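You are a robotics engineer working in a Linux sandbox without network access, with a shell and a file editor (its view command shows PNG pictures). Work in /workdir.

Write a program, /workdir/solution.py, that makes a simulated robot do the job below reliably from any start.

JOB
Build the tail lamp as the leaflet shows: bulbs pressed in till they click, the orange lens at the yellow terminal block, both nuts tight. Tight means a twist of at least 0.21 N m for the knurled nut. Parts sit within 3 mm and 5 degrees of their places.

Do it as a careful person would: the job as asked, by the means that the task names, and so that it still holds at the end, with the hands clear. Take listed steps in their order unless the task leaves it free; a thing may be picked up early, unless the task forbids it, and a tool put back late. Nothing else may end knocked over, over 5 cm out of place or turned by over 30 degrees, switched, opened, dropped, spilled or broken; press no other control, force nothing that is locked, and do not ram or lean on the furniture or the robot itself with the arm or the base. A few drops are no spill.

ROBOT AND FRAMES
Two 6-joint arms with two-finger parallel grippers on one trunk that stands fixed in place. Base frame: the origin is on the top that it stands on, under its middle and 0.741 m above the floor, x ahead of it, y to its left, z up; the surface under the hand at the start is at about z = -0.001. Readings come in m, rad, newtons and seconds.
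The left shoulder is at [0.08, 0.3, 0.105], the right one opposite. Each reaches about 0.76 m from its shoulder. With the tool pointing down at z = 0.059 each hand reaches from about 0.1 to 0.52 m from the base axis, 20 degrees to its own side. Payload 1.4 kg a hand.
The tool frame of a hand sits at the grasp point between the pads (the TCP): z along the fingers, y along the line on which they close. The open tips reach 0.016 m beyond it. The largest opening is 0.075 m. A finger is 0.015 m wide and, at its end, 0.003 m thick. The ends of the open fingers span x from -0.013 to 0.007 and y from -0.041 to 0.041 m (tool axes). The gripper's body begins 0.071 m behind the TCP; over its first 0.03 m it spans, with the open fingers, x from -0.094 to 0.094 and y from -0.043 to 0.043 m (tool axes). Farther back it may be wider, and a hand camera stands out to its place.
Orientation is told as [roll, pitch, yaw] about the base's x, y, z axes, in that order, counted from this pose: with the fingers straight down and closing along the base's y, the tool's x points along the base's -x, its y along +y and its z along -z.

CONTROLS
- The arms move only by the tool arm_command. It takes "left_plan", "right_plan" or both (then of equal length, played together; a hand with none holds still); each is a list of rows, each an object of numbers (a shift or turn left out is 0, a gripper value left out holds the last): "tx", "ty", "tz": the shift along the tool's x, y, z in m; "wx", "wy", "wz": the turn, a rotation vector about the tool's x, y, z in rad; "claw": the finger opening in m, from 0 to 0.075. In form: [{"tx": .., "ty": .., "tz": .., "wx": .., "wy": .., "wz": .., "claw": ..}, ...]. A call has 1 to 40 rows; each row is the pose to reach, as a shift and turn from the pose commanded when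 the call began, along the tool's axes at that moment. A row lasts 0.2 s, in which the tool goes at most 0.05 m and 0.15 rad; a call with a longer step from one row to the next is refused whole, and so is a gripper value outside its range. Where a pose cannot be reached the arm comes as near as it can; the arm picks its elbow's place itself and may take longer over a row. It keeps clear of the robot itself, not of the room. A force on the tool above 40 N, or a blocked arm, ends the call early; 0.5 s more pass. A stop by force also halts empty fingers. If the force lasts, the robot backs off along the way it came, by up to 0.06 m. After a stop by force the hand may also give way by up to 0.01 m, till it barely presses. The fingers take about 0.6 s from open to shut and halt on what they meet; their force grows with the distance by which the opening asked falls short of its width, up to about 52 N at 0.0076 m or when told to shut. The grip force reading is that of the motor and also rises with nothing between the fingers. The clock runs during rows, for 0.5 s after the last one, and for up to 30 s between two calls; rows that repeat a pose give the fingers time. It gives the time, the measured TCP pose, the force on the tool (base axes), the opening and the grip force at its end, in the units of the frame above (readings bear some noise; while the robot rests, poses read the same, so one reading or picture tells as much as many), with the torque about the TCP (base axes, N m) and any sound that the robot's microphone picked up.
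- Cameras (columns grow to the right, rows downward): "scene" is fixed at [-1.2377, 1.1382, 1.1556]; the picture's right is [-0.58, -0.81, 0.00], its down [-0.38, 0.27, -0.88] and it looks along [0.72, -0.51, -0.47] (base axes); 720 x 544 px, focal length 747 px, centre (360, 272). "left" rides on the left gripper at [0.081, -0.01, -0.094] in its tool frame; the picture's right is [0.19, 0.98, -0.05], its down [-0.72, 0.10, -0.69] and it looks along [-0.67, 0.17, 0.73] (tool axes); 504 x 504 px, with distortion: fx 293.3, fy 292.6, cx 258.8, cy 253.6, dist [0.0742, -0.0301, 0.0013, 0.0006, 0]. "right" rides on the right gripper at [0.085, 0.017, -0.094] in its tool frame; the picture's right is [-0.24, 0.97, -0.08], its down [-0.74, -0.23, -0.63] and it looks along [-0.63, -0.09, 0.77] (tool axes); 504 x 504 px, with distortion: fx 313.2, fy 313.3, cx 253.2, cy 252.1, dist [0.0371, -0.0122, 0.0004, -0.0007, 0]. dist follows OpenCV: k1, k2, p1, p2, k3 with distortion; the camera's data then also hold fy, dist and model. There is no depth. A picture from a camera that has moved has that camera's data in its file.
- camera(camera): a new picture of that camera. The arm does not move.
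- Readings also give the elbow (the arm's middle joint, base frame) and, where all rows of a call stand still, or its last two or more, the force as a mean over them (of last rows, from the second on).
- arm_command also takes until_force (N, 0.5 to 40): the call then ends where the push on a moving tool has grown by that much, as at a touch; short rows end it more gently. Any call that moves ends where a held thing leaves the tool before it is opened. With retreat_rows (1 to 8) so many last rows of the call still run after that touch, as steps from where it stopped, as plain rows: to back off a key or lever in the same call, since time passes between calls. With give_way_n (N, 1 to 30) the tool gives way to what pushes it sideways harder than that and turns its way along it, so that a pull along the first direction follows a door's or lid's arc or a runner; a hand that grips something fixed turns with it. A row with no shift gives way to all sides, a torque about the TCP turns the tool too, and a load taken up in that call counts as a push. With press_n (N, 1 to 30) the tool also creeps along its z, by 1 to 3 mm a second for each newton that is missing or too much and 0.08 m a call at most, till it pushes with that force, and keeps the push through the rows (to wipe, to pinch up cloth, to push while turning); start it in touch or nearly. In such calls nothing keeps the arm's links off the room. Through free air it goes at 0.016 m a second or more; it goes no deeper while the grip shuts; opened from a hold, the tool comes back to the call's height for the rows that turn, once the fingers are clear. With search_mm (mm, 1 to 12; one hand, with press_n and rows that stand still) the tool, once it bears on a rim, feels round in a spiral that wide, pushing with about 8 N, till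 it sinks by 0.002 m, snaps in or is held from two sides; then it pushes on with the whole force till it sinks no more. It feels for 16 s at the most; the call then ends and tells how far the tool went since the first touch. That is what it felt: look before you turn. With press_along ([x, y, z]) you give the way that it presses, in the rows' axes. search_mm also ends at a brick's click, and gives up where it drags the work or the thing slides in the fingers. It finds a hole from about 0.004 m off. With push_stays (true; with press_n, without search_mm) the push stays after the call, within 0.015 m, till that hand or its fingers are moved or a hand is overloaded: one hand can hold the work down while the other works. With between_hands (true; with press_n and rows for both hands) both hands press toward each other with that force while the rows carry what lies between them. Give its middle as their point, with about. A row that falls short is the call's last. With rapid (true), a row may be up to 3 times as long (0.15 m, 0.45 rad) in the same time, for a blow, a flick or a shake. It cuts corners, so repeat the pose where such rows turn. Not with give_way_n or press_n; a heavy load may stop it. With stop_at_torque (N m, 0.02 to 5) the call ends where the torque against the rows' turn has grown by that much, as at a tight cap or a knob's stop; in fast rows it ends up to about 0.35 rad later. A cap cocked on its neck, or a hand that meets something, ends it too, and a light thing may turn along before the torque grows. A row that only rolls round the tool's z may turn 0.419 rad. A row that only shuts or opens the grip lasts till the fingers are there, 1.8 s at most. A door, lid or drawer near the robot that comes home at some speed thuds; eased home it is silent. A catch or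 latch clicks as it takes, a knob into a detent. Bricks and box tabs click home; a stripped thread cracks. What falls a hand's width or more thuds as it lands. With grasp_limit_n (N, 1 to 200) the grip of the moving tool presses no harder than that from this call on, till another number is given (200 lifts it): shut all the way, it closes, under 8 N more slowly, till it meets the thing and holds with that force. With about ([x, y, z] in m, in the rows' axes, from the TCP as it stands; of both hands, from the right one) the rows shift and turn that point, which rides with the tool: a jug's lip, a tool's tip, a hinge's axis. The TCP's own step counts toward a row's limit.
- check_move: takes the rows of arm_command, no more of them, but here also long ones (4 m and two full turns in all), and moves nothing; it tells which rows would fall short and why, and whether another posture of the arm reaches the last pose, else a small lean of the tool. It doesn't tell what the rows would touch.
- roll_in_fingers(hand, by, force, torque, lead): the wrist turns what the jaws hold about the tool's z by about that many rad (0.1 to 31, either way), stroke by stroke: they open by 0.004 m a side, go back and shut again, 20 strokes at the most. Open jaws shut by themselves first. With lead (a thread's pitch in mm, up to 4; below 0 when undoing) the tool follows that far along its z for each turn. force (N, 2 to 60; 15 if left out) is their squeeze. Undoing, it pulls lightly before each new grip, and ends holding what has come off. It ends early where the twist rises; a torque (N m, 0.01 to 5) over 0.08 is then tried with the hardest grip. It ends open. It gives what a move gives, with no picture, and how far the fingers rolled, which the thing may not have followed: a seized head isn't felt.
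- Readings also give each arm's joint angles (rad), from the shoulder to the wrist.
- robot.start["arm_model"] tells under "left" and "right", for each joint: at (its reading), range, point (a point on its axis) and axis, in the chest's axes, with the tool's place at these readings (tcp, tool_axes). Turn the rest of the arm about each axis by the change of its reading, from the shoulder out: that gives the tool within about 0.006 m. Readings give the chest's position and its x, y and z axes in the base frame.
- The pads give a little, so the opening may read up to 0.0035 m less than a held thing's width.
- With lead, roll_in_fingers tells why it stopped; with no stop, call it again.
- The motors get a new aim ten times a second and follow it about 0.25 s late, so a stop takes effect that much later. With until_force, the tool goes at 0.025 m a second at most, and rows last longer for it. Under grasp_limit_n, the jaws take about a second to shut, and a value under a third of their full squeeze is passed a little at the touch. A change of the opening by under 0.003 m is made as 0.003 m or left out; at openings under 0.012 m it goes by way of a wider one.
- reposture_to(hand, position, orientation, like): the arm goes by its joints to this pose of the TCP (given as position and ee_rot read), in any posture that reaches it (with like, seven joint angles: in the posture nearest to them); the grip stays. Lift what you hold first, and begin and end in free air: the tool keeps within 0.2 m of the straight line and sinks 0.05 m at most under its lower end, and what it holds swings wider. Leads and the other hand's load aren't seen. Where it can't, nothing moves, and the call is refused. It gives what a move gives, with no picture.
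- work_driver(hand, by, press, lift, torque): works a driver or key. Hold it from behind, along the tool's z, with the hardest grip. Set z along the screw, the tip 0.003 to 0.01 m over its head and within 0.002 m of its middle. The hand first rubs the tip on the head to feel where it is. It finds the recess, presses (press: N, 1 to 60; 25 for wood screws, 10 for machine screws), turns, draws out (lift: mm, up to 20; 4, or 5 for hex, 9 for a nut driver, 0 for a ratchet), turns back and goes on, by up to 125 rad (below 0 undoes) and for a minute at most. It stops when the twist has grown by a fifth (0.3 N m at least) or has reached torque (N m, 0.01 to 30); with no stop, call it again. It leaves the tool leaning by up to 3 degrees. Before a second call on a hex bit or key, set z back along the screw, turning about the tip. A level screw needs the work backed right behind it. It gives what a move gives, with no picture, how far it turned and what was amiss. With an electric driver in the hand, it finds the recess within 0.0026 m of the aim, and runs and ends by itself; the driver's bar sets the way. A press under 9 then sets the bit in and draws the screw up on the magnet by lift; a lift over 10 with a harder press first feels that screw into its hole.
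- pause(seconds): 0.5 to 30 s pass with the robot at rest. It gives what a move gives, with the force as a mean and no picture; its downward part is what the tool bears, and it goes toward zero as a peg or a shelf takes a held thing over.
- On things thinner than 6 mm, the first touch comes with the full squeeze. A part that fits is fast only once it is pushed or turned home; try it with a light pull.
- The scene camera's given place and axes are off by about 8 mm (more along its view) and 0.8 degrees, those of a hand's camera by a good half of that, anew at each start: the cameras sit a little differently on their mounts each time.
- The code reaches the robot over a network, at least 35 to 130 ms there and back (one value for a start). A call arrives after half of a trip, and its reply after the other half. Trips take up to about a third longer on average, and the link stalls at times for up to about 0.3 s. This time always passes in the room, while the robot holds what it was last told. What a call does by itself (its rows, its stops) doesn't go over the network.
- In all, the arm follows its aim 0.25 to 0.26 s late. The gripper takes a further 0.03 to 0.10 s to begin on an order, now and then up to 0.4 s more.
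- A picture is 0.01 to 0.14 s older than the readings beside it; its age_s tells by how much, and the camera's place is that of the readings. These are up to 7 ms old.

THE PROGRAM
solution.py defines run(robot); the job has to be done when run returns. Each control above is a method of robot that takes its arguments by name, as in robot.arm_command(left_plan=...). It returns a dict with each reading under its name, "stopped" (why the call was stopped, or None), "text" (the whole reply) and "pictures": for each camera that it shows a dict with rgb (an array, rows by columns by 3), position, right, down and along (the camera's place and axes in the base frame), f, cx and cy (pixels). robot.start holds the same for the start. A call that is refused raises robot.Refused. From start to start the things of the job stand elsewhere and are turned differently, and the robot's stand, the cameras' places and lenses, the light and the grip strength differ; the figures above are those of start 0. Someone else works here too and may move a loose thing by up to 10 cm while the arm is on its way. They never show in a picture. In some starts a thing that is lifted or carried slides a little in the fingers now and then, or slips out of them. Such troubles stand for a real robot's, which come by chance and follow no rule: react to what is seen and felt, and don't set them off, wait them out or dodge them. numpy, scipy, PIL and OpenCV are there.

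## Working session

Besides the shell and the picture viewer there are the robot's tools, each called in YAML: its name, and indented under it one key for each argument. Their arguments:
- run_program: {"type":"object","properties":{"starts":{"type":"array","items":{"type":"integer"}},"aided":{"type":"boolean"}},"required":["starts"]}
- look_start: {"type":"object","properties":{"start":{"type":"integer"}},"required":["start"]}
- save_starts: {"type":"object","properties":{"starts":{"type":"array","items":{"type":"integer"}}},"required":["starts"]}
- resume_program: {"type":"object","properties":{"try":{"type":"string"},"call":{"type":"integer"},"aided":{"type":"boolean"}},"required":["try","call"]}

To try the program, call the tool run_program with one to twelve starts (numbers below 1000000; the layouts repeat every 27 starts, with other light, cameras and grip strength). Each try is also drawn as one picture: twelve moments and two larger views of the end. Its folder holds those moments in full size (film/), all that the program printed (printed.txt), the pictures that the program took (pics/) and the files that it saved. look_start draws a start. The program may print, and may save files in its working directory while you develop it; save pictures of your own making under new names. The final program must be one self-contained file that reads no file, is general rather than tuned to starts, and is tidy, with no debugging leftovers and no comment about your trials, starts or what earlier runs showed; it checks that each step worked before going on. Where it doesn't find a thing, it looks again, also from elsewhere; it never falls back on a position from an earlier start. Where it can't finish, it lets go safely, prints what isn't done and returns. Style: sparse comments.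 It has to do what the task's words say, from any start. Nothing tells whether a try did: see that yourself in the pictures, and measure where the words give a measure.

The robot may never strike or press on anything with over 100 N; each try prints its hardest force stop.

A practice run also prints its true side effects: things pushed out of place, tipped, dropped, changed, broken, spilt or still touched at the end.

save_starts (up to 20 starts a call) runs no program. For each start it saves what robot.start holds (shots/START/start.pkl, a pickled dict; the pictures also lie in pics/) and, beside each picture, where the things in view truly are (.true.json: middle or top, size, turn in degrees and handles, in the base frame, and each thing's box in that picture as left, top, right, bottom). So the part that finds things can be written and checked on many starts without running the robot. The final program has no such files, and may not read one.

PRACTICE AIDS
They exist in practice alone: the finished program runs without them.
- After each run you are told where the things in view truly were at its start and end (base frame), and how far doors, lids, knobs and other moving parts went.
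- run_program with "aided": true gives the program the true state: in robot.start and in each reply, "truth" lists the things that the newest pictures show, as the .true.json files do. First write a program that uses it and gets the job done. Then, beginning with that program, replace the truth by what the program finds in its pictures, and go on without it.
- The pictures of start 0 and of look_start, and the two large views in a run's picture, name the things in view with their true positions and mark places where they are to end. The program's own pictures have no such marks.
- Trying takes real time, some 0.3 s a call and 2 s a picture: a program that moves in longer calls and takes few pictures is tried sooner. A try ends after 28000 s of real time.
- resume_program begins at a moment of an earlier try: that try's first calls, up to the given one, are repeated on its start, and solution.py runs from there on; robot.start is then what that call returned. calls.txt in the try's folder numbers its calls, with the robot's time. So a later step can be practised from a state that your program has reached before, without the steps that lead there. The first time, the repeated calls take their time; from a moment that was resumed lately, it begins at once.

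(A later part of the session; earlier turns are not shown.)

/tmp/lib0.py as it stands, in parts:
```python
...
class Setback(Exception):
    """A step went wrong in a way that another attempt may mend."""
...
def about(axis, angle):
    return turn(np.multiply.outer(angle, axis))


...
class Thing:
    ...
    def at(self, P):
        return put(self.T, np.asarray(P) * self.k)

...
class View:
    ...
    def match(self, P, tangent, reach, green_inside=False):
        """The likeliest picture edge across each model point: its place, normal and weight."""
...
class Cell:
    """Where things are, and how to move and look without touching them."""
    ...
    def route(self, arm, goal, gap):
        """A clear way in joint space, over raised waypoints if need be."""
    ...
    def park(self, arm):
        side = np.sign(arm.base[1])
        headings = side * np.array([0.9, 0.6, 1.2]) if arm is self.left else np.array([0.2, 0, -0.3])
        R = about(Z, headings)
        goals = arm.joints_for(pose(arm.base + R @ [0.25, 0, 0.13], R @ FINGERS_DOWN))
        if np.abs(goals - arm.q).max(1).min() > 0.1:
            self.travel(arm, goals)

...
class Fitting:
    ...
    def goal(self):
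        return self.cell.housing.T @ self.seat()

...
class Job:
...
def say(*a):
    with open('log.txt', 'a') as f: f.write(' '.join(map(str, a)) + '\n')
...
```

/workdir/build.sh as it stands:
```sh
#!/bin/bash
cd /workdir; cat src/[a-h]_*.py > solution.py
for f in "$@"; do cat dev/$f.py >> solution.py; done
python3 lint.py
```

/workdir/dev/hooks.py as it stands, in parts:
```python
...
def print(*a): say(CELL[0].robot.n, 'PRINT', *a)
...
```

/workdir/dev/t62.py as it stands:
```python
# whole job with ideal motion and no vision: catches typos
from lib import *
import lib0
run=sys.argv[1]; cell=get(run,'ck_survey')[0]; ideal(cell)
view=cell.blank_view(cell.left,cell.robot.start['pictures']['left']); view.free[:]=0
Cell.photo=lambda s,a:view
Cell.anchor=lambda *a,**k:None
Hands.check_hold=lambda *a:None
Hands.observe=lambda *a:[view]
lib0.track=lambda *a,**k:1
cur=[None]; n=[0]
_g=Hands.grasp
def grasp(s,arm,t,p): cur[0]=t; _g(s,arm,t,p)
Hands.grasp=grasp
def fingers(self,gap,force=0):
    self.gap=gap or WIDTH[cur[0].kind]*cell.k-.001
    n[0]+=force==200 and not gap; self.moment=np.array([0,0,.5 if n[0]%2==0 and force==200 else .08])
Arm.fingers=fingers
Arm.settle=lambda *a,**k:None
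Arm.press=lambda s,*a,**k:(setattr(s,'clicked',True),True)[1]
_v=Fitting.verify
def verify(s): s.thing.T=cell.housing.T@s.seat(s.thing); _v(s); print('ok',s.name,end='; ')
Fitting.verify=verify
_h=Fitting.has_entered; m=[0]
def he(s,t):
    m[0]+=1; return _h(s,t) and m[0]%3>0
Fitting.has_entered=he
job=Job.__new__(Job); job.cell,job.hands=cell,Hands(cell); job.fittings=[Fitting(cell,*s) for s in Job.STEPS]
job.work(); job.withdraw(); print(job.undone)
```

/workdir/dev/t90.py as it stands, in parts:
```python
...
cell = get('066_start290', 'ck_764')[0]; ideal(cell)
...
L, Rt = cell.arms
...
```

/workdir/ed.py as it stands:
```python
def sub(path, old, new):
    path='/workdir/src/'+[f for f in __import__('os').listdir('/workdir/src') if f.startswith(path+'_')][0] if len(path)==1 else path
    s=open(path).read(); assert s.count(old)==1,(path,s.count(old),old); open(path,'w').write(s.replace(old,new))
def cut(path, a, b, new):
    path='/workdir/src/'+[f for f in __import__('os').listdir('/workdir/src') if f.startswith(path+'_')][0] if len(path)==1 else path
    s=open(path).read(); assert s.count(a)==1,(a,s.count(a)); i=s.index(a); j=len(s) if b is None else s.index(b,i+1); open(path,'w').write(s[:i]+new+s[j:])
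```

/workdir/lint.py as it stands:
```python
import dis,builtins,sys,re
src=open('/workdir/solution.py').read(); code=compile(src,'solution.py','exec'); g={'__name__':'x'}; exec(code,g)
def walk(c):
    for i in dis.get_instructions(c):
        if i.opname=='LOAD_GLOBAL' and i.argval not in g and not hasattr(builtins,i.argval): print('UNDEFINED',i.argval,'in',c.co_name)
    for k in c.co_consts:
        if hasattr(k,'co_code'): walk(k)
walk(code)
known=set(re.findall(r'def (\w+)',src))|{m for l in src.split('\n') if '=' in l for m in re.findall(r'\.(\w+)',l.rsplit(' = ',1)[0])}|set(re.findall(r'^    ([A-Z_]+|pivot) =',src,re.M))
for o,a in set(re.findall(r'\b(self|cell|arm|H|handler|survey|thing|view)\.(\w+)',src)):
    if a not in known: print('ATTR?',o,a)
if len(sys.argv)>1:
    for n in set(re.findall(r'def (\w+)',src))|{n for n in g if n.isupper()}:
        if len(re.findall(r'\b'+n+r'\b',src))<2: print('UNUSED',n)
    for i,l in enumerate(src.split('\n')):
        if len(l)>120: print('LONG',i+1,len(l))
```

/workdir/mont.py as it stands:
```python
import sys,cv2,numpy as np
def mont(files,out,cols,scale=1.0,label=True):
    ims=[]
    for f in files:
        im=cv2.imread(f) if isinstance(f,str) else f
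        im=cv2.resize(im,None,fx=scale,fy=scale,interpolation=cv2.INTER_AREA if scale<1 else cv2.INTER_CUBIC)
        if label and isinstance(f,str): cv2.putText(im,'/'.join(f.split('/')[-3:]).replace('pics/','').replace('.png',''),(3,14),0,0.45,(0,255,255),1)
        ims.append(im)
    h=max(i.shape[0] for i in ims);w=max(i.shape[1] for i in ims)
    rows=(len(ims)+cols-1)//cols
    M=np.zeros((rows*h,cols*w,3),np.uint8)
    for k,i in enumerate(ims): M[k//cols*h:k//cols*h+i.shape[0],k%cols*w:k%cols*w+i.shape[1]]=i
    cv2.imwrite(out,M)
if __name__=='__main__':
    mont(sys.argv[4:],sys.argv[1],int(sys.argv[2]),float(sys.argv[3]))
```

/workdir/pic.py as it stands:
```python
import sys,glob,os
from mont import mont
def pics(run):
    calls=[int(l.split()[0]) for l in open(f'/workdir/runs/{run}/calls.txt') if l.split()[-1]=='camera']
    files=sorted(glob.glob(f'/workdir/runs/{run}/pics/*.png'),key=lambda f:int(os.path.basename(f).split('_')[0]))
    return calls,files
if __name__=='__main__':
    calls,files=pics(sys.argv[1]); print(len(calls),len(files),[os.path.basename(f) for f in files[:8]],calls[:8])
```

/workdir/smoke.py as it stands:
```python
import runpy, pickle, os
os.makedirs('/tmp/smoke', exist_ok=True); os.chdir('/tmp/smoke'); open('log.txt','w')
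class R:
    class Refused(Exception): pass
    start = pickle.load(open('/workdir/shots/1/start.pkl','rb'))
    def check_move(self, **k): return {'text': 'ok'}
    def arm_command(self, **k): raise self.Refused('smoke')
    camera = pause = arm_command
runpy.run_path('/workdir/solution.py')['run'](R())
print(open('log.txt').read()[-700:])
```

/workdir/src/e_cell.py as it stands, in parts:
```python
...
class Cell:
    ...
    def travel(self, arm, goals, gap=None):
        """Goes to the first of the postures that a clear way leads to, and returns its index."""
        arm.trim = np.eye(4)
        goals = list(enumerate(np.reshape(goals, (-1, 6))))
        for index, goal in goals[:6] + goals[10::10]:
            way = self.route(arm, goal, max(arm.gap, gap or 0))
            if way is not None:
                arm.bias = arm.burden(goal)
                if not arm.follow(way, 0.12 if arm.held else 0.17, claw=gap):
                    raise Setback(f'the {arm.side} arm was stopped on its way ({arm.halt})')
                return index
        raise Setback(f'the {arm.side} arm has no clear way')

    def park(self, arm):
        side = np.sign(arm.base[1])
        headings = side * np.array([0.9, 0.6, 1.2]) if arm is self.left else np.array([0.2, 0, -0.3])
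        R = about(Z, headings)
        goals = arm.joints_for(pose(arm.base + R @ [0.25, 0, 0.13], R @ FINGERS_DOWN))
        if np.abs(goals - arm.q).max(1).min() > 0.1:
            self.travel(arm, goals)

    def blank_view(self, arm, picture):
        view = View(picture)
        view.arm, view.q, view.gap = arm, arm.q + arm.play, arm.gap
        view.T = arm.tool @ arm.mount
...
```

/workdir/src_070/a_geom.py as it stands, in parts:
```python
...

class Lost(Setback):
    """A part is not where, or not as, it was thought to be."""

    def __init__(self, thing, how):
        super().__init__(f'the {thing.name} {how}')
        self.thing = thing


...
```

```bash
cd /workdir; cat > /tmp/e.py <<'EOF'
from ed import *
sub('a', '''class Lost(Setback):''', '''class Blocked(Setback):
    """An arm has no clear way to its goal."""


class Lost(Setback):''')
sub('e', "raise Setback(f'the {arm.side} arm has no clear way')", "raise Blocked(f'the {arm.side} arm has no clear way')")
sub('e', '''    def park(self, arm):
        side = np.sign(arm.base[1])
        headings = side * np.array([0.9, 0.6, 1.2]) if arm is self.left else np.array([0.2, 0, -0.3])
        R = about(Z, headings)
''', '''    def park(self, arm):
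        """Takes the arm out of the way; if the other one hems it in, that one goes first."""
        try:
            self.move_aside(arm)
        except Blocked:
            self.move_aside(arm.other)
            self.move_aside(arm)

    def move_aside(self, arm):
        R = about(Z, [0.9, 0.6, 1.2] if arm is self.left else [0.2, 0, -0.3])
''')
EOF
PYTHONPATH=. python3 /tmp/e.py; grep -n "park(" src/*.py; cat >> dev/t90.py <<'EOF'
print()
q0 = L.q.copy(), Rt.q.copy(); route = Cell.route
for i in range(4):
    L.q, Rt.q = q0; L.aim, Rt.aim = q0; n = [0]
    def r(s, arm, goal, gap):
        n[0] += 1; return None if n[0] <= 3 else route(s, arm, goal, gap)
    Cell.route = r
    t = time.time(); cell.park(Rt); print(n, L.q, Rt.q, round(time.time() - t, 2))
EOF
cd dev; python3 t90.py | tail -5; cd ..; python3 - <<'EOF'
for s in (280,):
    L=[l.split() for l in open(f'runs/070_start{s}/calls.txt') if l[0].isdigit()]
    code={'arm_command':'A','check_move':'c','pause':'.','camera':'P'}
    S=''.join(code[l[3]] for l in L)
    for i in range(300,700,100): print(i+1, L[i][1], S[i:i+100])
from pic import pics
c,f=pics('070_start280'); print([(a,b.split('/')[-1][:-4]) for a,b in zip(c,f[3:]) if 400<a<620][::2])
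EOF
```

```text
src/e_cell.py:120:    def park(self, arm):
src/e_cell.py:264:            cell.park(arm.other)
src/f_survey.py:55:        cell.park(cell.right)
src/f_survey.py:210:            cell.park(arm.other)
src/g_hands.py:150:            cell.park(arm.other)
src/g_hands.py:221:        cell.park(giver)
src/h_job.py:109:            cell.park(arm.other)
src/h_job.py:221:        cell.park(arm.other)
src/h_job.py:315:                cell.park(arm.other)
src/h_job.py:326:                self.cell.park(arm)
True False True True False False 
[5] [-0.89  0.09  1.72  1.35  1.6  -0.02] [0.2  0.1  1.71 1.34 1.56 0.01] 0.05
[5] [-0.89  0.09  1.72  1.35  1.6  -0.02] [0.2  0.1  1.71 1.34 1.56 0.01] 0.05
[5] [-0.89  0.09  1.72  1.35  1.6  -0.02] [0.2  0.1  1.71 1.34 1.56 0.01] 0.05
[5] [-0.89  0.09  1.72  1.35  1.6  -0.02] [0.2  0.1  1.71 1.34 1.56 0.01] 0.05
301 407.2 cAcA..PPAAcAcAcAcAAAA.PPcAcccA..PAAAAA.PcAcA..PPA.PPAA.PPA.PPAA.PPA.PPAA.PPA.PPAA.PPA.PPAA.PPA.PPAA.
401 508.2 PPA.PPAA.PPA.PPAA.PPA.PPAA.PPA.PPAA.PPA.PPAA.PPA.PPAA.PPA.PPAA.PPA.PPAA.PPA.PPAA.PPAAAAcAcAAAAAAcA..
501 592.1 PcA.PcA.PAAAAAAAAA.PcAcA..PPA.PPAA.PPA.PPAA.PPAAAA.PPcAcA..PAAAAAAA.PcAcA..PPAA.PPAAAA.PPcAcA..PAAAA
601 716.1 AAAAA.PcAcA..PPAA.PPA.PPAA.PPA.PPAA.PPA.PPAA.PPA.PPAA.PPA.PPAA.PPAAAA.PPcAcA..PAAAAAAAAAAA.PcccAcA..
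[(401, '443_right'), (405, '447_right'), (410, '452_right'), (414, '456_right'), (419, '462_right'), (423, '466_right'), (428, '471_right'), (432, '475_right'), (437, '480_right'), (441, '484_right'), (446, '489_right'), (450, '493_right'), (455, '499_right'), (459, '503_right'), (464, '508_right'), (468, '512_right'), (473, '517_right'), (477, '521_right'), (482, '526_right'), (501, '546_right'), (509, '554_right'), (527, '573_right'), (531, '577_right'), (536, '582_right'), (540, '587_right'), (545, '592_right'), (552, '599_left'), (560, '607_left'), (576, '624_left'), (581, '629_left'), (588, '636_left'), (596, '644_left'), (614, '663_left'), (619, '668_left')]
```

```bash
cd /workdir; python3 - <<'EOF'
import cv2, numpy as np
sel=['443_right','444_left','452_right','453_left','489_right','490_left','526_right','527_left','587_right','588_left','592_right','593_left']
sel=['452_right','453_left','526_right','527_left','577_right','578_left']
T=[]
for n in sel:
    im=cv2.resize(cv2.imread(f'runs/070_start280/pics/{n}.png'),(640,640),interpolation=cv2.INTER_CUBIC); cv2.putText(im,f'{n}',(4,18),0,.6,(0,255,255),2); T.append(im)
cv2.imwrite('v/b.jpg',np.vstack([np.hstack(T[0::2]),np.hstack(T[1::2])]))
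EOF
```

```text
(no output)
```

View /workdir/v/b.jpg

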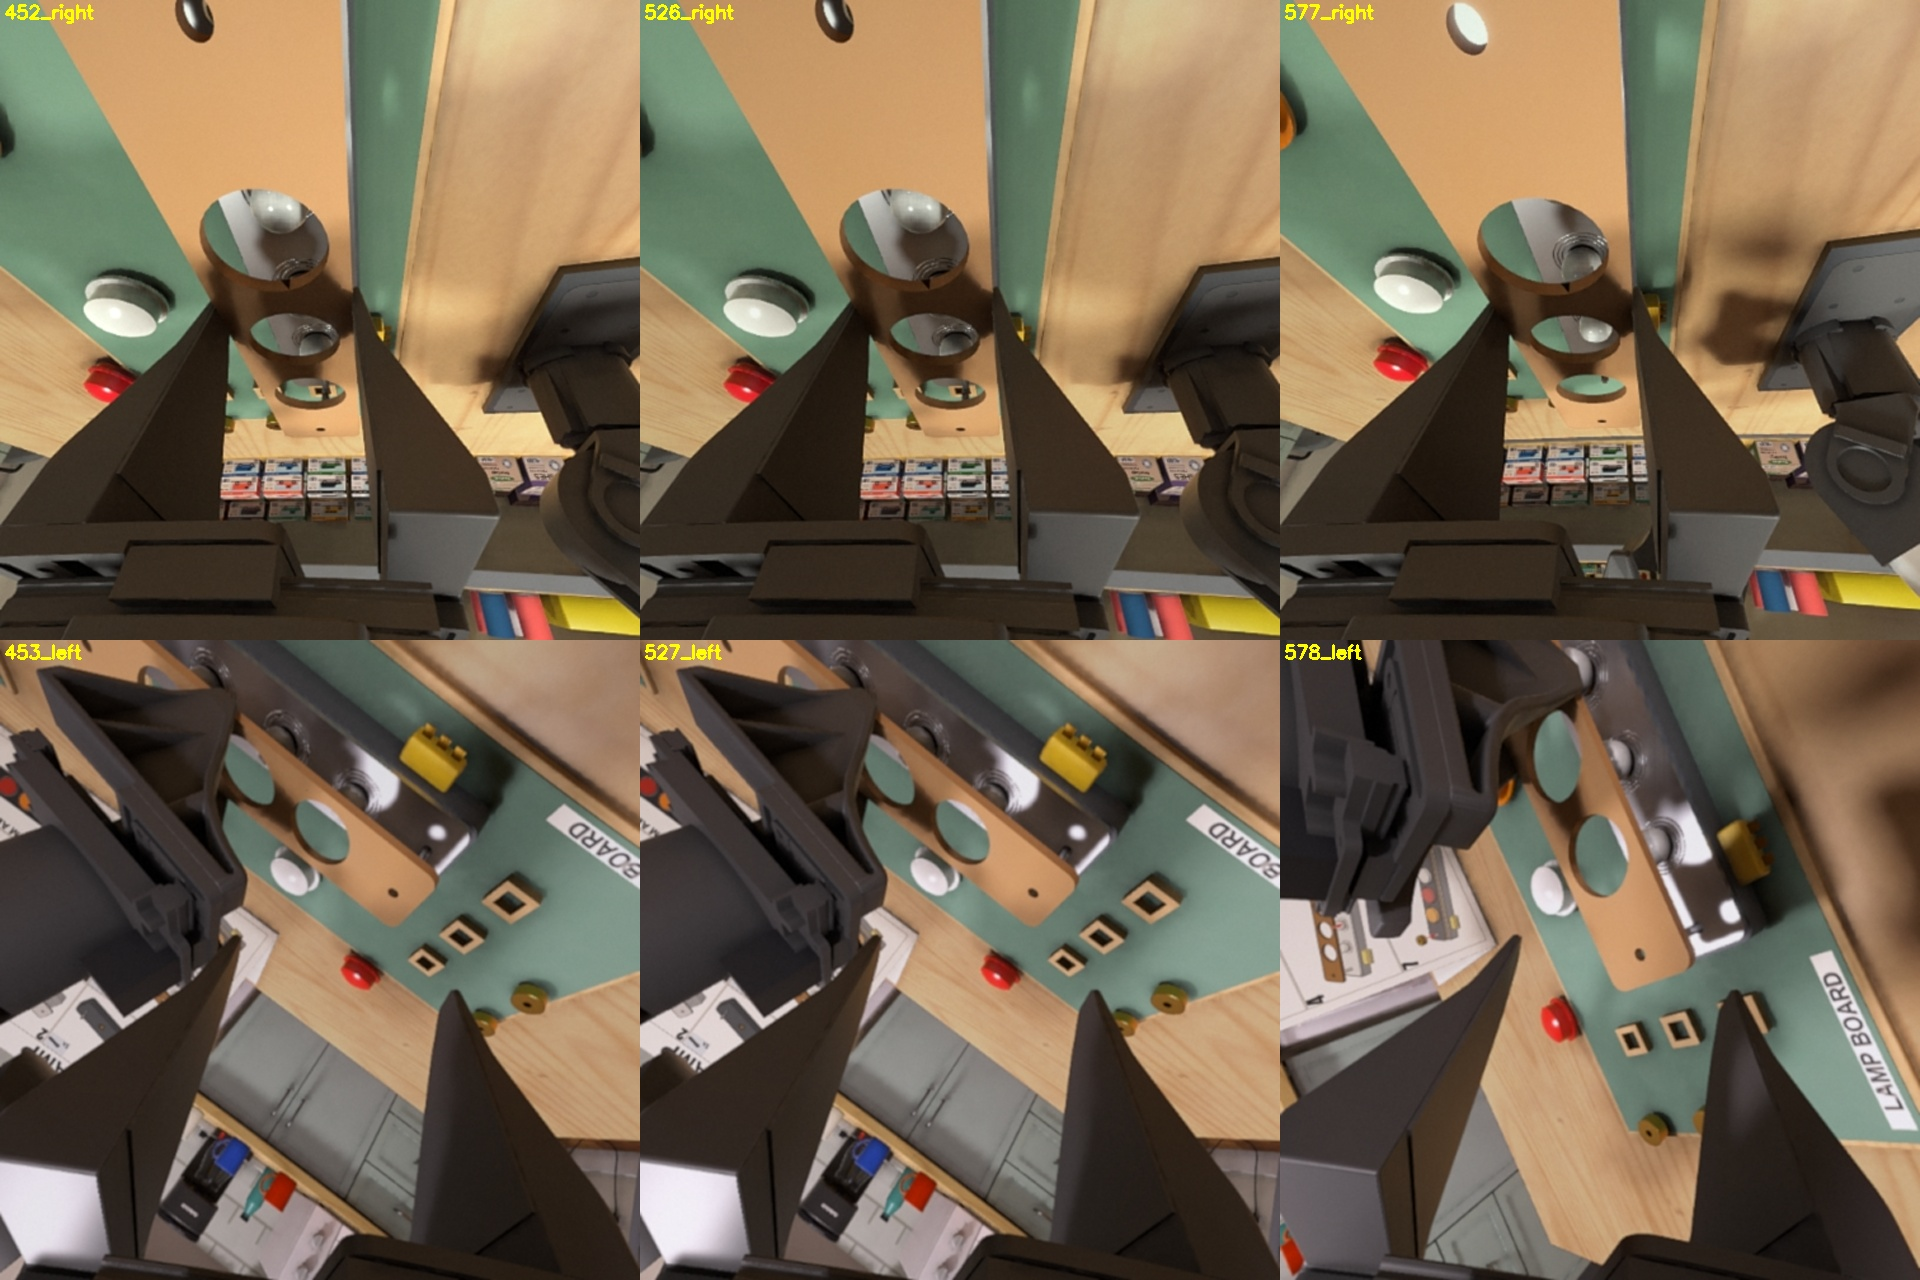

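```bash
cd /workdir; export OMP_NUM_THREADS=1; ./build.sh dbg hooks r_p5; python3 smoke.py 2>&1 | tail -3; (cd dev; timeout 500 python3 t62.py 066_start290 2>&1 | tail -3); ./build.sh; python3 lint.py x; cp -r src src_071; python3 -c "import solution"; grep -c "say(" solution.py
```

```text
6 PRINT Not fitted: reflector, bulb, bulb, bulb, gasket, orange lens, red lens, white lens, bezel, nut, nut.
cpu 0 rss 121

ok reflector; ok bulb; ok bulb; ok bulb; ok gasket; ok orange lens; ok red lens; ok white lens; ok bezel; ok nut; ok nut; []
0
```

run_program:
  starts: [274,276,279,282,284,286,288,289]

```text
start 274: the program ran to its end; ended at 1420 s after 1020 calls; force stops 0; side effects: none; picture: runs/071_start274/film.png
truly, at the start (base frame, m): lamp housing middle [0.269, 0.203, 0.028], turned -91.0 degrees; reflector plate middle [0.255, -0.236, 0.016], turned -91.0 degrees; cork gasket middle [0.329, -0.241, 0.017], turned -94.0 degrees; lamp bezel middle [0.408, -0.24, 0.015], turned 89.0 degrees; orange lens middle [0.397, 0.137, 0.015], turned 168.0 degrees; red lens middle [0.452, 0.295, 0.015], turned 17.0 degrees; white lens middle [0.367, 0.255, 0.015], turned -85.0 degrees; push-in bulb middle [0.271, 0.386, 0.019], turned 14.0 degrees; push-in bulb middle [0.353, 0.332, 0.012], turned -37.0 degrees; push-in bulb middle [0.43, 0.359, 0.012], turned -69.0 degrees; knurled nut middle [0.33, 0.428, 0.01], turned -97.0 degrees; knurled nut middle [0.439, 0.477, 0.002], turned -66.0 degrees; lamp board middle [0.338, 0.267, 0.003], turned -91.0 degrees; plate board middle [0.327, -0.238, 0.004], turned -91.0 degrees; tail lamp leaflet middle [0.626, 0.029, 0.128], turned -91.0 degrees
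truly, at the end (base frame, m): lamp housing middle [0.268, 0.204, 0.028], turned -92.0 degrees; cork gasket middle [0.275, 0.204, 0.031], turned -92.0 degrees; lamp bezel middle [0.275, 0.204, 0.038], turned 88.0 degrees; orange lens middle [0.276, 0.256, 0.042], turned -173.0 degrees; red lens middle [0.276, 0.205, 0.042], turned -54.0 degrees; white lens middle [0.274, 0.151, 0.042], turned -154.0 degrees; knurled nut middle [0.273, 0.099, 0.049], turned 103.0 degrees; plate board middle [0.327, -0.238, 0.004], turned -91.0 degrees; lamp board middle [0.338, 0.267, 0.003], turned -91.0 degrees; tail lamp leaflet middle [0.626, 0.029, 0.128], turned -91.0 degrees
Setback at the gasket: the gasket has slipped.
The tail lamp is built.

start 276: the program ran to its end; ended at 1335 s after 901 calls; force stops 0; side effects: none; picture: runs/071_start276/film.png
truly, at the start (base frame, m): lamp housing middle [0.245, 0.174, 0.032], turned -92.0 degrees; reflector plate middle [0.227, -0.259, 0.014], turned -92.0 degrees; cork gasket middle [0.311, -0.267, 0.015], turned 89.0 degrees; lamp bezel middle [0.394, -0.265, 0.013], turned 88.0 degrees; orange lens middle [0.358, 0.157, 0.018], turned -13.0 degrees; red lens middle [0.393, 0.276, 0.018], turned 5.0 degrees; white lens middle [0.344, 0.074, 0.018], turned 37.0 degrees; push-in bulb middle [0.309, 0.322, 0.014], turned -91.0 degrees; push-in bulb middle [0.423, 0.357, 0.013], turned 1.0 degrees; knurled nut middle [0.265, 0.409, 0.012], turned 22.0 degrees; knurled nut middle [0.451, 0.404, 0.012], turned 1.0 degrees; lamp board middle [0.323, 0.243, 0.004], turned -92.0 degrees; plate board middle [0.305, -0.262, 0.004], turned -92.0 degrees; tail lamp leaflet middle [0.605, 0.016, 0.128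], turned -93.0 degrees
truly, at the end (base frame, m): lamp housing middle [0.245, 0.174, 0.032], turned -92.0 degrees; reflector plate middle [0.253, 0.174, 0.03], turned -92.0 degrees; cork gasket middle [0.253, 0.175, 0.035], turned 88.0 degrees; lamp bezel middle [0.254, 0.174, 0.042], turned 88.0 degrees; orange lens middle [0.256, 0.233, 0.047], turned -11.0 degrees; red lens middle [0.253, 0.175, 0.047], turned -55.0 degrees; white lens middle [0.251, 0.117, 0.047], turned 12.0 degrees; knurled nut middle [0.258, 0.289, 0.055], turned 131.0 degrees; knurled nut middle [0.249, 0.059, 0.055], turned -154.0 degrees; plate board middle [0.305, -0.262, 0.004], turned -92.0 degrees; lamp board middle [0.323, 0.243, 0.004], turned -92.0 degrees; tail lamp leaflet middle [0.605, 0.016, 0.128], turned -93.0 degrees
The tail lamp is built.

start 279: the program ran to its end; ended at 1464 s after 936 calls; force stops 0; side effects: none; picture: runs/071_start279/film.png
truly, at the start (base frame, m): lamp housing middle [0.25, 0.132, 0.032], turned -89.0 degrees; reflector plate middle [0.25, -0.307, 0.02], turned -89.0 degrees; cork gasket middle [0.335, -0.304, 0.02], turned 92.0 degrees; lamp bezel middle [0.411, -0.304, 0.019], turned 91.0 degrees; orange lens middle [0.342, 0.069, 0.019], turned 64.0 degrees; red lens middle [0.356, 0.125, 0.019], turned 49.0 degrees; white lens middle [0.348, 0.189, 0.019], turned -157.0 degrees; push-in bulb middle [0.264, 0.302, 0.023], turned 133.0 degrees; push-in bulb middle [0.335, 0.283, 0.016], turned -169.0 degrees; push-in bulb middle [0.451, 0.253, 0.011], turned -61.0 degrees; knurled nut middle [0.291, 0.357, 0.014], turned 73.0 degrees; knurled nut middle [0.42, 0.358, 0.014], turned -144.0 degrees;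 plate board middle [0.326, -0.306, 0.008], turned -89.0 degrees; lamp board middle [0.317, 0.199, 0.007], turned -89.0 degrees; tail lamp leaflet middle [0.611, -0.016, 0.131], turned -89.0 degrees
truly, at the end (base frame, m): lamp housing middle [0.25, 0.132, 0.032], turned -89.0 degrees; reflector plate middle [0.257, 0.133, 0.031], turned 91.0 degrees; cork gasket middle [0.257, 0.133, 0.035], turned -89.0 degrees; lamp bezel middle [0.258, 0.133, 0.042], turned -89.0 degrees; orange lens middle [0.257, 0.185, 0.046], turned 57.0 degrees; red lens middle [0.258, 0.133, 0.046], turned -50.0 degrees; white lens middle [0.258, 0.081, 0.046], turned 142.0 degrees; knurled nut middle [0.259, 0.027, 0.053], turned 17.0 degrees; plate board middle [0.326, -0.306, 0.008], turned -89.0 degrees; lamp board middle [0.318, 0.199, 0.007], turned -89.0 degrees; tail lamp leaflet middle [0.611, -0.016, 0.131], turned -89.0 degrees
Setback at the orange lens: the orange lens is no longer where it was seen.
The tail lamp is built.

start 282: the program ran to its end; ended at 1289 s after 884 calls; force stops 0; side effects: none; picture: runs/071_start282/film.png
truly, at the start (base frame, m): lamp housing middle [0.251, 0.252, 0.029], turned -86.0 degrees; reflector plate middle [0.276, -0.179, 0.012], turned -86.0 degrees; cork gasket middle [0.36, -0.172, 0.013], turned 95.0 degrees; lamp bezel middle [0.442, -0.169, 0.01], turned 94.0 degrees; orange lens middle [0.392, 0.339, 0.015], turned -142.0 degrees; red lens middle [0.366, 0.238, 0.015], turned 126.0 degrees; white lens middle [0.382, 0.159, 0.015], turned 158.0 degrees; push-in bulb middle [0.258, 0.442, 0.019], turned 171.0 degrees; push-in bulb middle [0.327, 0.404, 0.011], turned 24.0 degrees; push-in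 bulb middle [0.437, 0.44, 0.011], turned 122.0 degrees; knurled nut middle [0.267, 0.512, 0.009], turned 117.0 degrees; knurled nut middle [0.342, 0.497, 0.009], turned -96.0 degrees; lamp board middle [0.323, 0.33, 0.001], turned -86.0 degrees; plate board middle [0.354, -0.174, 0.001], turned -86.0 degrees; tail lamp leaflet middle [0.619, 0.156, 0.124], turned -84.0 degrees
truly, at the end (base frame, m): lamp housing middle [0.251, 0.252, 0.029], turned -87.0 degrees; reflector plate middle [0.259, 0.252, 0.027], turned -87.0 degrees; cork gasket middle [0.258, 0.252, 0.033], turned 93.0 degrees; lamp bezel middle [0.259, 0.251, 0.04], turned 93.0 degrees; orange lens middle [0.255, 0.31, 0.044], turned -149.0 degrees; red lens middle [0.258, 0.252, 0.044], turned 95.0 degrees; white lens middle [0.262, 0.193, 0.044], turned 127.0 degrees; knurled nut middle [0.252, 0.37, 0.053], turned -179.0 degrees; knurled nut middle [0.266, 0.135, 0.053], turned -149.0 degrees; plate board middle [0.354, -0.174, 0.001], turned -86.0 degrees; lamp board middle [0.323, 0.33, 0.001], turned -86.0 degrees
Setback at the gasket: the right arm was stopped on its way (stopped in row 7 (right hand): the held thing left the tool; the commanded pose is now the measured one).
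Setback at the nut: the nut is no longer where it was seen.
The tail lamp is built.

start 284: the program ran to its end; ended at 1735 s after 1086 calls; force stops 0; side effects: none; picture: runs/071_start284/film.png
truly, at the start (base frame, m): lamp housing middle [0.204, 0.195, 0.033], turned -84.0 degrees; reflector plate middle [0.251, -0.239, 0.017], turned -84.0 degrees; cork gasket middle [0.326, -0.231, 0.018], turned 96.0 degrees; lamp bezel middle [0.402, -0.223, 0.016], turned 96.0 degrees; orange lens middle [0.301, 0.204, 0.02], turned -28.0 degrees; red lens middle [0.305, 0.308, 0.02], turned -59.0 degrees; white lens middle [0.317, 0.097, 0.02], turned 39.0 degrees; push-in bulb middle [0.361, 0.337, 0.016], turned 175.0 degrees; knurled nut middle [0.286, 0.415, 0.014], turned 82.0 degrees; plate board middle [0.321, -0.231, 0.007], turned -84.0 degrees; lamp board middle [0.269, 0.271, 0.007], turned -84.0 degrees; tail lamp leaflet middle [0.586, 0.092, 0.131], turned -84.0 degrees
truly, at the end (base frame, m): lamp housing middle [0.205, 0.195, 0.033], turned -84.0 degrees; reflector plate middle [0.212, 0.196, 0.032], turned -84.0 degrees; cork gasket middle [0.213, 0.196, 0.037], turned 96.0 degrees; lamp bezel middle [0.212, 0.197, 0.043], turned 96.0 degrees; orange lens middle [0.208, 0.251, 0.047], turned -54.0 degrees; red lens middle [0.213, 0.196, 0.047], turned -82.0 degrees; white lens middle [0.218, 0.142, 0.047], turned 9.0 degrees; knurled nut middle [0.201, 0.306, 0.055], turned 5.0 degrees; knurled nut middle [0.224, 0.086, 0.055], turned -69.0 degrees; plate board middle [0.321, -0.231, 0.007], turned -84.0 degrees; lamp board middle [0.269, 0.271, 0.007], turned -84.0 degrees; tail lamp leaflet middle [0.586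, 0.092, 0.131], turned -84.0 degrees
Setback at the bulb: the bulb is no longer where it was seen.
Setback at the bezel: the white lens is no longer in its seat.
The tail lamp is built.

start 286: the program ran to its end; ended at 1744 s after 1218 calls; force stops 0; side effects: none; picture: runs/071_start286/film.png
truly, at the start (base frame, m): lamp housing middle [0.224, 0.198, 0.028], turned -84.0 degrees; reflector plate middle [0.262, -0.24, 0.016], turned -84.0 degrees; cork gasket middle [0.343, -0.23, 0.017], turned 95.0 degrees; lamp bezel middle [0.442, -0.222, 0.018], turned 87.0 degrees; orange lens middle [0.355, 0.306, 0.016], turned 138.0 degrees; red lens middle [0.337, 0.104, 0.016], turned 4.0 degrees; white lens middle [0.339, 0.228, 0.016], turned 34.0 degrees; push-in bulb middle [0.298, 0.413, 0.012], turned 55.0 degrees; plate board middle [0.341, -0.231, 0.005], turned -84.0 degrees; lamp board middle [0.285, 0.271, 0.003], turned -84.0 degrees; tail lamp leaflet middle [0.596, 0.092, 0.128], turned -85.0 degrees
truly, at the end (base frame, m): lamp housing middle [0.224, 0.199, 0.028], turned -84.0 degrees; reflector plate middle [0.231, 0.201, 0.027], turned -84.0 degrees; cork gasket middle [0.231, 0.2, 0.032], turned 96.0 degrees; lamp bezel middle [0.232, 0.201, 0.038], turned 96.0 degrees; orange lens middle [0.225, 0.253, 0.042], turned 133.0 degrees; red lens middle [0.231, 0.201, 0.042], turned -17.0 degrees; white lens middle [0.237, 0.148, 0.042], turned -20.0 degrees; knurled nut middle [0.243, 0.095, 0.049], turned 117.0 degrees; plate board middle [0.341, -0.231, 0.005], turned -84.0 degrees; lamp board middle [0.285, 0.272, 0.003], turned -84.0 degrees; tail lamp leaflet middle [0.596, 0.092, 0.128], turned -85.0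 degrees
Setback at the gasket: the gasket does not go in.
Setback at the gasket: the gasket does not go in.
The tail lamp is built.

start 288: the program ran to its end; ended at 1428 s after 984 calls; force stops 0; side effects: none; picture: runs/071_start288/film.png
truly, at the start (base frame, m): lamp housing middle [0.216, 0.155, 0.033], turned -87.0 degrees; reflector plate middle [0.244, -0.277, 0.017], turned -87.0 degrees; cork gasket middle [0.322, -0.275, 0.018], turned 93.0 degrees; lamp bezel middle [0.395, -0.269, 0.016], turned 93.0 degrees; orange lens middle [0.349, 0.066, 0.019], turned -3.0 degrees; red lens middle [0.361, 0.228, 0.019], turned -62.0 degrees; push-in bulb middle [0.246, 0.337, 0.024], turned -164.0 degrees; push-in bulb middle [0.296, 0.312, 0.015], turned -153.0 degrees; push-in bulb middle [0.366, 0.343, 0.015], turned 88.0 degrees; knurled nut middle [0.239, 0.442, 0.013], turned -16.0 degrees; knurled nut middle [0.395, 0.419, 0.013], turned -4.0 degrees; plate board middle [0.315, -0.273, 0.006], turned -87.0 degrees; lamp board middle [0.287, 0.231, 0.006], turned -87.0 degrees; tail lamp leaflet middle [0.589, 0.001, 0.129], turned -86.0 degrees
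truly, at the end (base frame, m): lamp housing middle [0.216, 0.155, 0.033], turned -87.0 degrees; cork gasket middle [0.224, 0.156, 0.037], turned 93.0 degrees; lamp bezel middle [0.224, 0.157, 0.044], turned 93.0 degrees; white lens middle [0.226, 0.098, 0.048], turned 168.0 degrees; knurled nut middle [0.218, 0.27, 0.056], turned 124.0 degrees; knurled nut middle [0.23, 0.041, 0.056], turned 32.0 degrees; plate board middle [0.315, -0.273, 0.006], turned -87.0 degrees; lamp board middle [0.287, 0.231, 0.006], turned -87.0 degrees; tail lamp leaflet middle [0.589, 0.001, 0.129], turned -86.0 degrees
The tail lamp is built.

start 289: the program ran to its end; ended at 1352 s after 958 calls; force stops 0; side effects: none; picture: runs/071_start289/film.png
truly, at the start (base frame, m): lamp housing middle [0.253, 0.116, 0.032], turned -95.0 degrees; reflector plate middle [0.206, -0.32, 0.018], turned -95.0 degrees; cork gasket middle [0.292, -0.33, 0.019], turned 85.0 degrees; lamp bezel middle [0.378, -0.334, 0.017], turned -101.0 degrees; orange lens middle [0.364, 0.015, 0.019], turned -76.0 degrees; red lens middle [0.379, 0.101, 0.019], turned -2.0 degrees; white lens middle [0.413, 0.183, 0.019], turned -148.0 degrees; push-in bulb middle [0.343, 0.259, 0.023], turned -152.0 degrees; push-in bulb middle [0.424, 0.234, 0.015], turned -129.0 degrees; knurled nut middle [0.388, 0.386, 0.006], turned 152.0 degrees; plate board middle [0.286, -0.327, 0.007], turned -95.0 degrees; lamp board middle [0.328, 0.177, 0.006], turned -95.0 degrees; tail lamp leaflet middle [0.605, -0.085, 0.131], turned -95.0 degrees
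truly, at the end (base frame, m): lamp housing middle [0.253, 0.115, 0.032], turned -95.0 degrees; reflector plate middle [0.261, 0.116, 0.03], turned 85.0 degrees; cork gasket middle [0.26, 0.115, 0.035], turned -95.0 degrees; lamp bezel middle [0.26, 0.114, 0.042], turned -95.0 degrees; orange lens middle [0.265, 0.167, 0.046], turned -52.0 degrees; red lens middle [0.26, 0.114, 0.046], turned -46.0 degrees; white lens middle [0.256, 0.062, 0.046], turned 147.0 degrees; knurled nut middle [0.27, 0.222, 0.053], turned 85.0 degrees; knurled nut middle [0.252, 0.008, 0.053], turned -149.0 degrees; plate board middle [0.286, -0.327, 0.007], turned -95.0 degrees; tail lamp leaflet middle [0.605, -0.085, 0.131], turned -95.0 degrees; lamp board middle [0.328, 0.176, 0.006], turned -95.0 degrees
The tail lamp is built.
```

```bash
cd /workdir; cat > last.py <<'EOF'
import sys, glob, re, cv2, numpy as np
from pic import pics
tiles = []
for d in sorted(glob.glob(f'runs/{sys.argv[1]}_start*')):
    calls, files = pics(d.split('/')[1]); at = dict(zip(calls, files[3:]))
    S = ''.join({'arm_command': 'A', 'check_move': 'c', 'pause': '.', 'camera': 'P'}[l.split()[3]] for l in open(d + '/calls.txt') if l[0].isdigit())
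    ends = [m.end() for m in re.finditer(r'A{25,}[Ac.]*PP', S)][-2:]
    for n in ends:
        im = cv2.resize(cv2.imread(at[n - 1]), (400, 400), interpolation=cv2.INTER_AREA)
        cv2.putText(im, f"{d.split('start')[1]} call {n - 1}", (4, 18), 0, 0.6, (0, 255, 255), 2); tiles.append(im)
tiles += [tiles[0] * 0] * (-len(tiles) % 4)
cv2.imwrite('v/last.jpg', np.vstack([np.hstack(tiles[i:i + 4]) for i in range(0, len(tiles), 4)]))
EOF
python3 last.py 071
```

```text
(no output)
```

View /workdir/v/last.jpg

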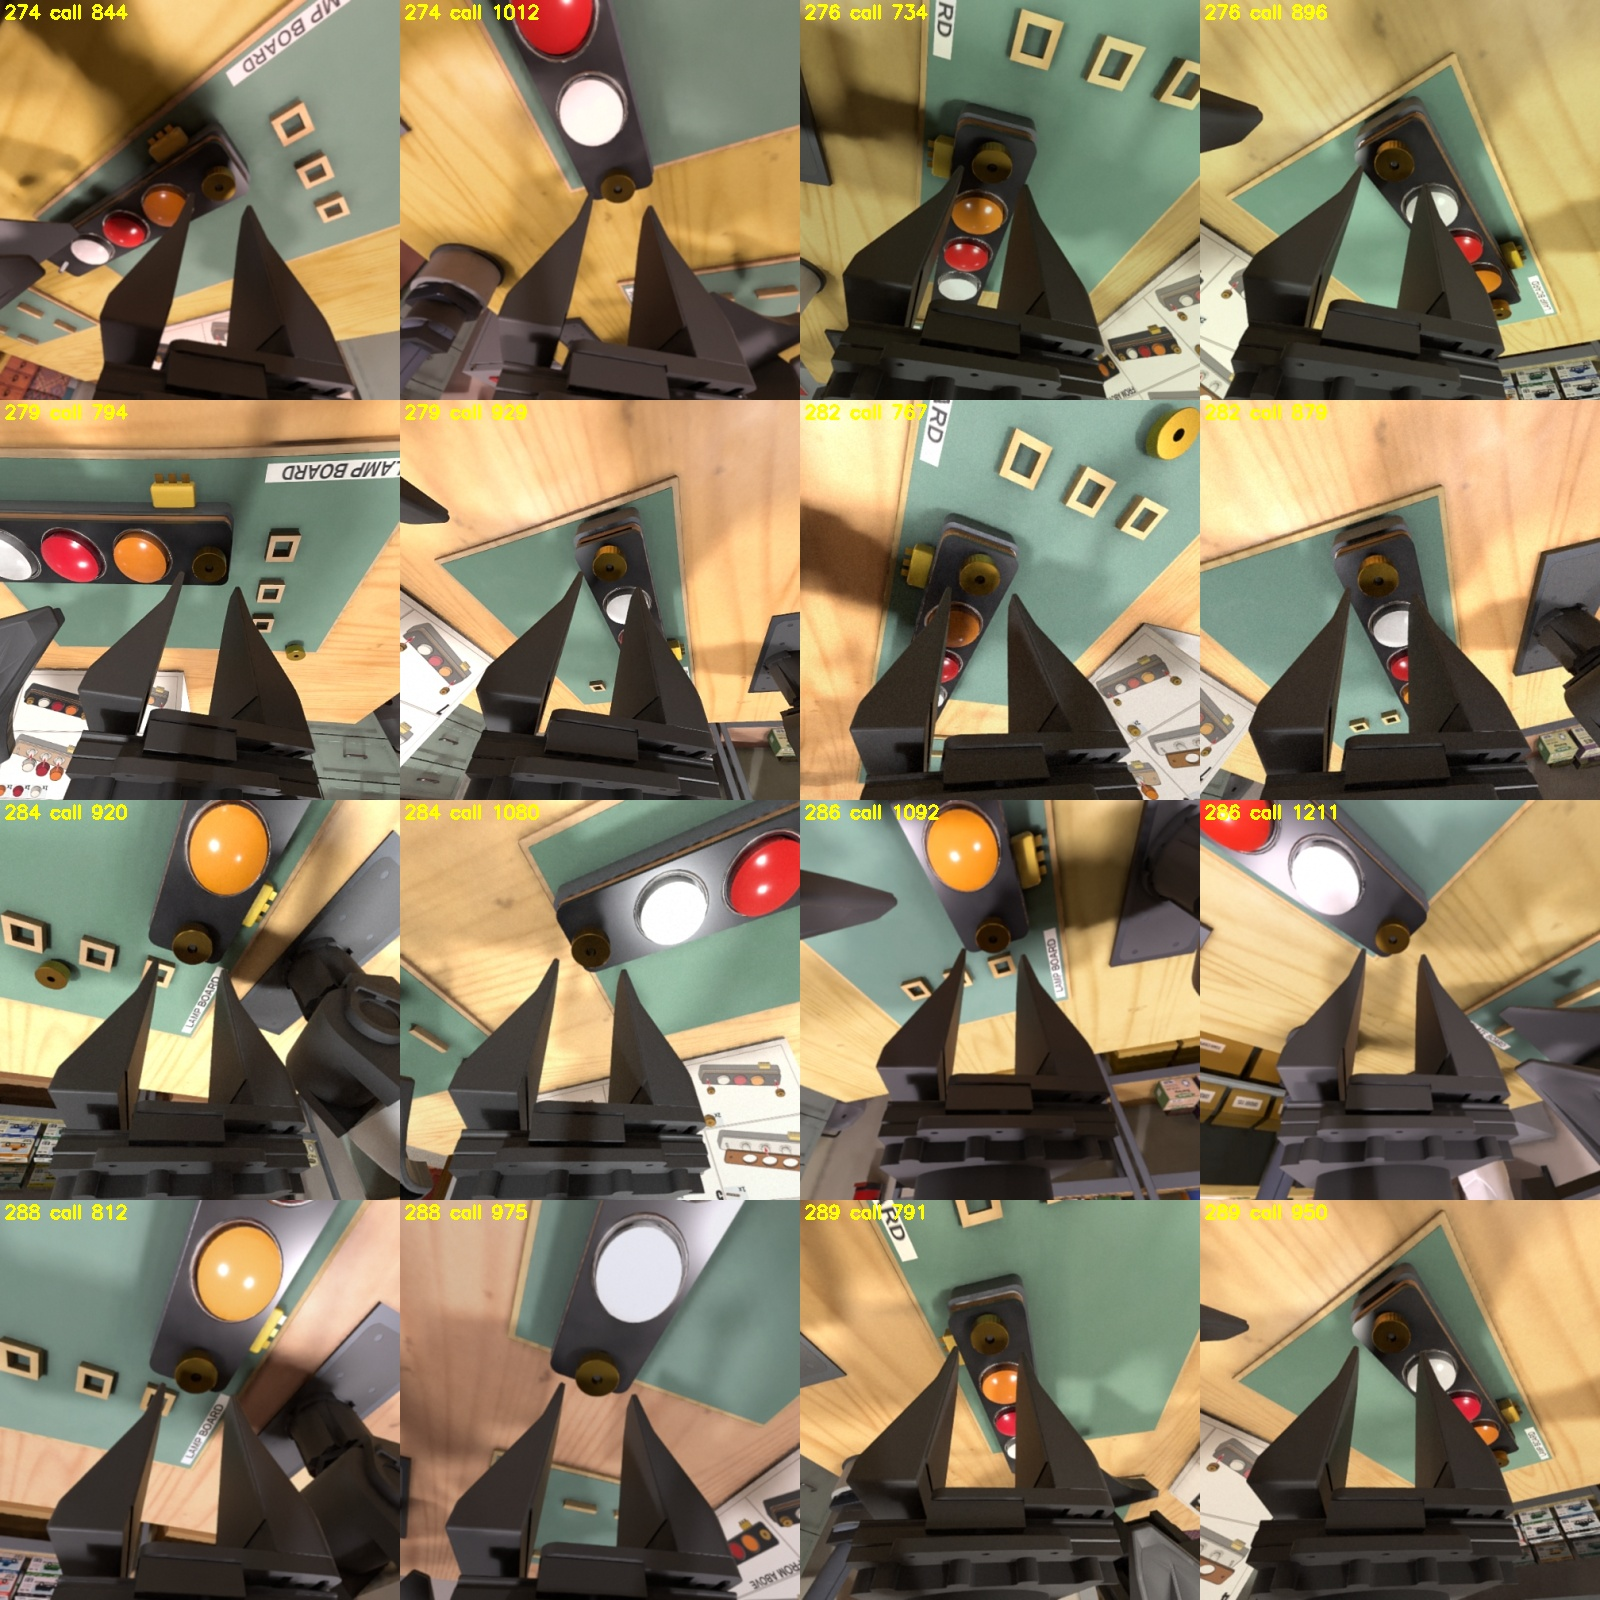

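```bash
cd /workdir
cat > dev/t91.py <<'EOF'
import glob, re, numpy as np, collections
np.set_printoptions(suppress=True, precision=1, linewidth=200)
rows = collections.defaultdict(list)
for f in sorted(glob.glob('/workdir/runs/0[4-6]*_start*/log.txt')):
    if int(f.split('/')[3][:3]) < 41: continue
    for l in open(f):
        m = re.match(r'(\d+) observe (reflector|gasket|bezel) \[(.*?)\] ax \[(.*?)\] yaw (\S+)', l)
        if m:
            p = np.array(m[3].split(), float); yaw = np.radians((float(m[5]) + 90) % 180 - 90)
            if p[2] < 60.5: rows[m[2], f.split('/')[3]].append([p[0], p[1] - 112 * yaw, p[1] + 112 * yaw, p[2], float(m[4].split()[0])])
for kind in ('reflector', 'gasket', 'bezel'):
    n = [len(v) for (k, r), v in rows.items() if k == kind]; print(kind, np.bincount(n))
    A = np.vstack([v for (k, r), v in rows.items() if k == kind]); ok = A[:, 3] < 49
    print('  in: mean', A[ok].mean(0).round(2).tolist(), 'sd', A[ok].std(0).round(2).tolist(), ' miss: mean', A[~ok].mean(0).round(2).tolist(), 'sd', A[~ok].std(0).round(2).tolist())
for (k, r), v in rows.items():
    if len(v) > 5: print(k, r, ' '.join(str(np.array(x)[:4]) for x in v))
EOF
python3 dev/t91.py
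```

```text
reflector [ 0 43 12  0  2]
  in: mean [0.14, 0.12, 0.05, 40.84, 0.58] sd [0.54, 0.91, 0.57, 2.82, 1.45]  miss: mean [-1.05, -0.22, -0.2, 55.86, -0.02] sd [1.17, 2.32, 1.77, 0.19, 0.09]
gasket [ 0 41 13  0  1]
  in: mean [0.02, 0.11, -0.04, 40.35, 0.25] sd [0.54, 0.64, 0.41, 2.14, 0.97]  miss: mean [0.14, 0.63, 0.25, 54.9, 0.47] sd [1.0, 1.93, 1.31, 2.4, 1.11]
bezel [ 0 28 18  4  3  1]
  in: mean [0.29, -0.03, -0.04, 42.95, -0.15] sd [0.46, 0.44, 0.4, 1.99, 0.92]  miss: mean [0.08, 0.49, 0.2, 53.91, 0.67] sd [0.91, 1.22, 0.81, 3.18, 0.9]
```

```bash
cd /workdir; python3 - <<'EOF'
import glob,re
for d in sorted(glob.glob('runs/0[67][901]_start*')):
    if d[5:8] not in ('069','070','071'): continue
    S=''.join({'arm_command':'A','check_move':'c','pause':'.','camera':'P'}[l.split()[3]] for l in open(d+'/calls.txt') if l[0].isdigit())
    print(d[5:], [len(re.findall(r'(?<=PP)AA\.PP', m)) for m in re.findall(r'\.\.PP(?:A{1,2}\.PP)+',S)])
EOF
cat > dev/r_z.py <<'EOF'
Job.STEPS = Job.STEPS[:5]; Job.ATTEMPTS = 4
EOF
./build.sh dbg hooks r_p5 r_z
```

```text
069_start271 [1, 1, 2, 2, 4, 3, 2, 3]
069_start273 [1, 1, 4, 2, 3, 1, 3]
069_start277 [1, 1, 5, 1, 1, 2, 4, 5]
069_start281 [1, 1, 2, 2, 6, 1, 1, 1]
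069_start283 [2, 1, 3, 13, 1, 1, 1, 2]
069_start285 [1, 1, 3, 3, 2, 2, 2, 4]
069_start296 [1, 1, 2, 2, 3, 6, 2, 1]
069_start297 [1, 1, 3, 3, 2, 1, 2, 3]
070_start272 [1, 0, 1, 2, 3, 6, 4, 3, 2]
070_start275 [1, 1, 4, 2, 2, 5, 2, 4]
070_start278 [2, 1, 3, 2, 5, 1, 1, 1]
070_start280 [1, 0, 15, 2, 1, 6, 4, 1, 2, 4]
070_start287 [1, 1, 2, 4, 1, 1, 4, 1]
070_start291 [1, 0, 1, 1, 3, 1, 1, 2, 4]
070_start317 [1, 1, 1, 1, 2, 1, 1, 2]
070_start321 [1, 1, 2, 1, 1, 2, 1, 1]
071_start274 [1, 0, 1, 2, 2, 4, 7, 1, 2]
071_start276 [1, 1, 4, 2, 2, 1, 3, 1]
071_start279 [1, 3, 4, 2, 1, 3, 1, 2]
071_start282 [3, 1, 3, 1, 5, 1, 1, 1]
071_start284 [2, 1, 3, 3, 1, 1, 1, 1]
071_start286 [1, 14, 15, 3, 5, 1, 1, 1, 2, 1]
071_start288 [1, 1, 2, 3, 1, 3, 2, 2]
071_start289 [1, 1, 5, 2, 6, 3, 1, 5]
```

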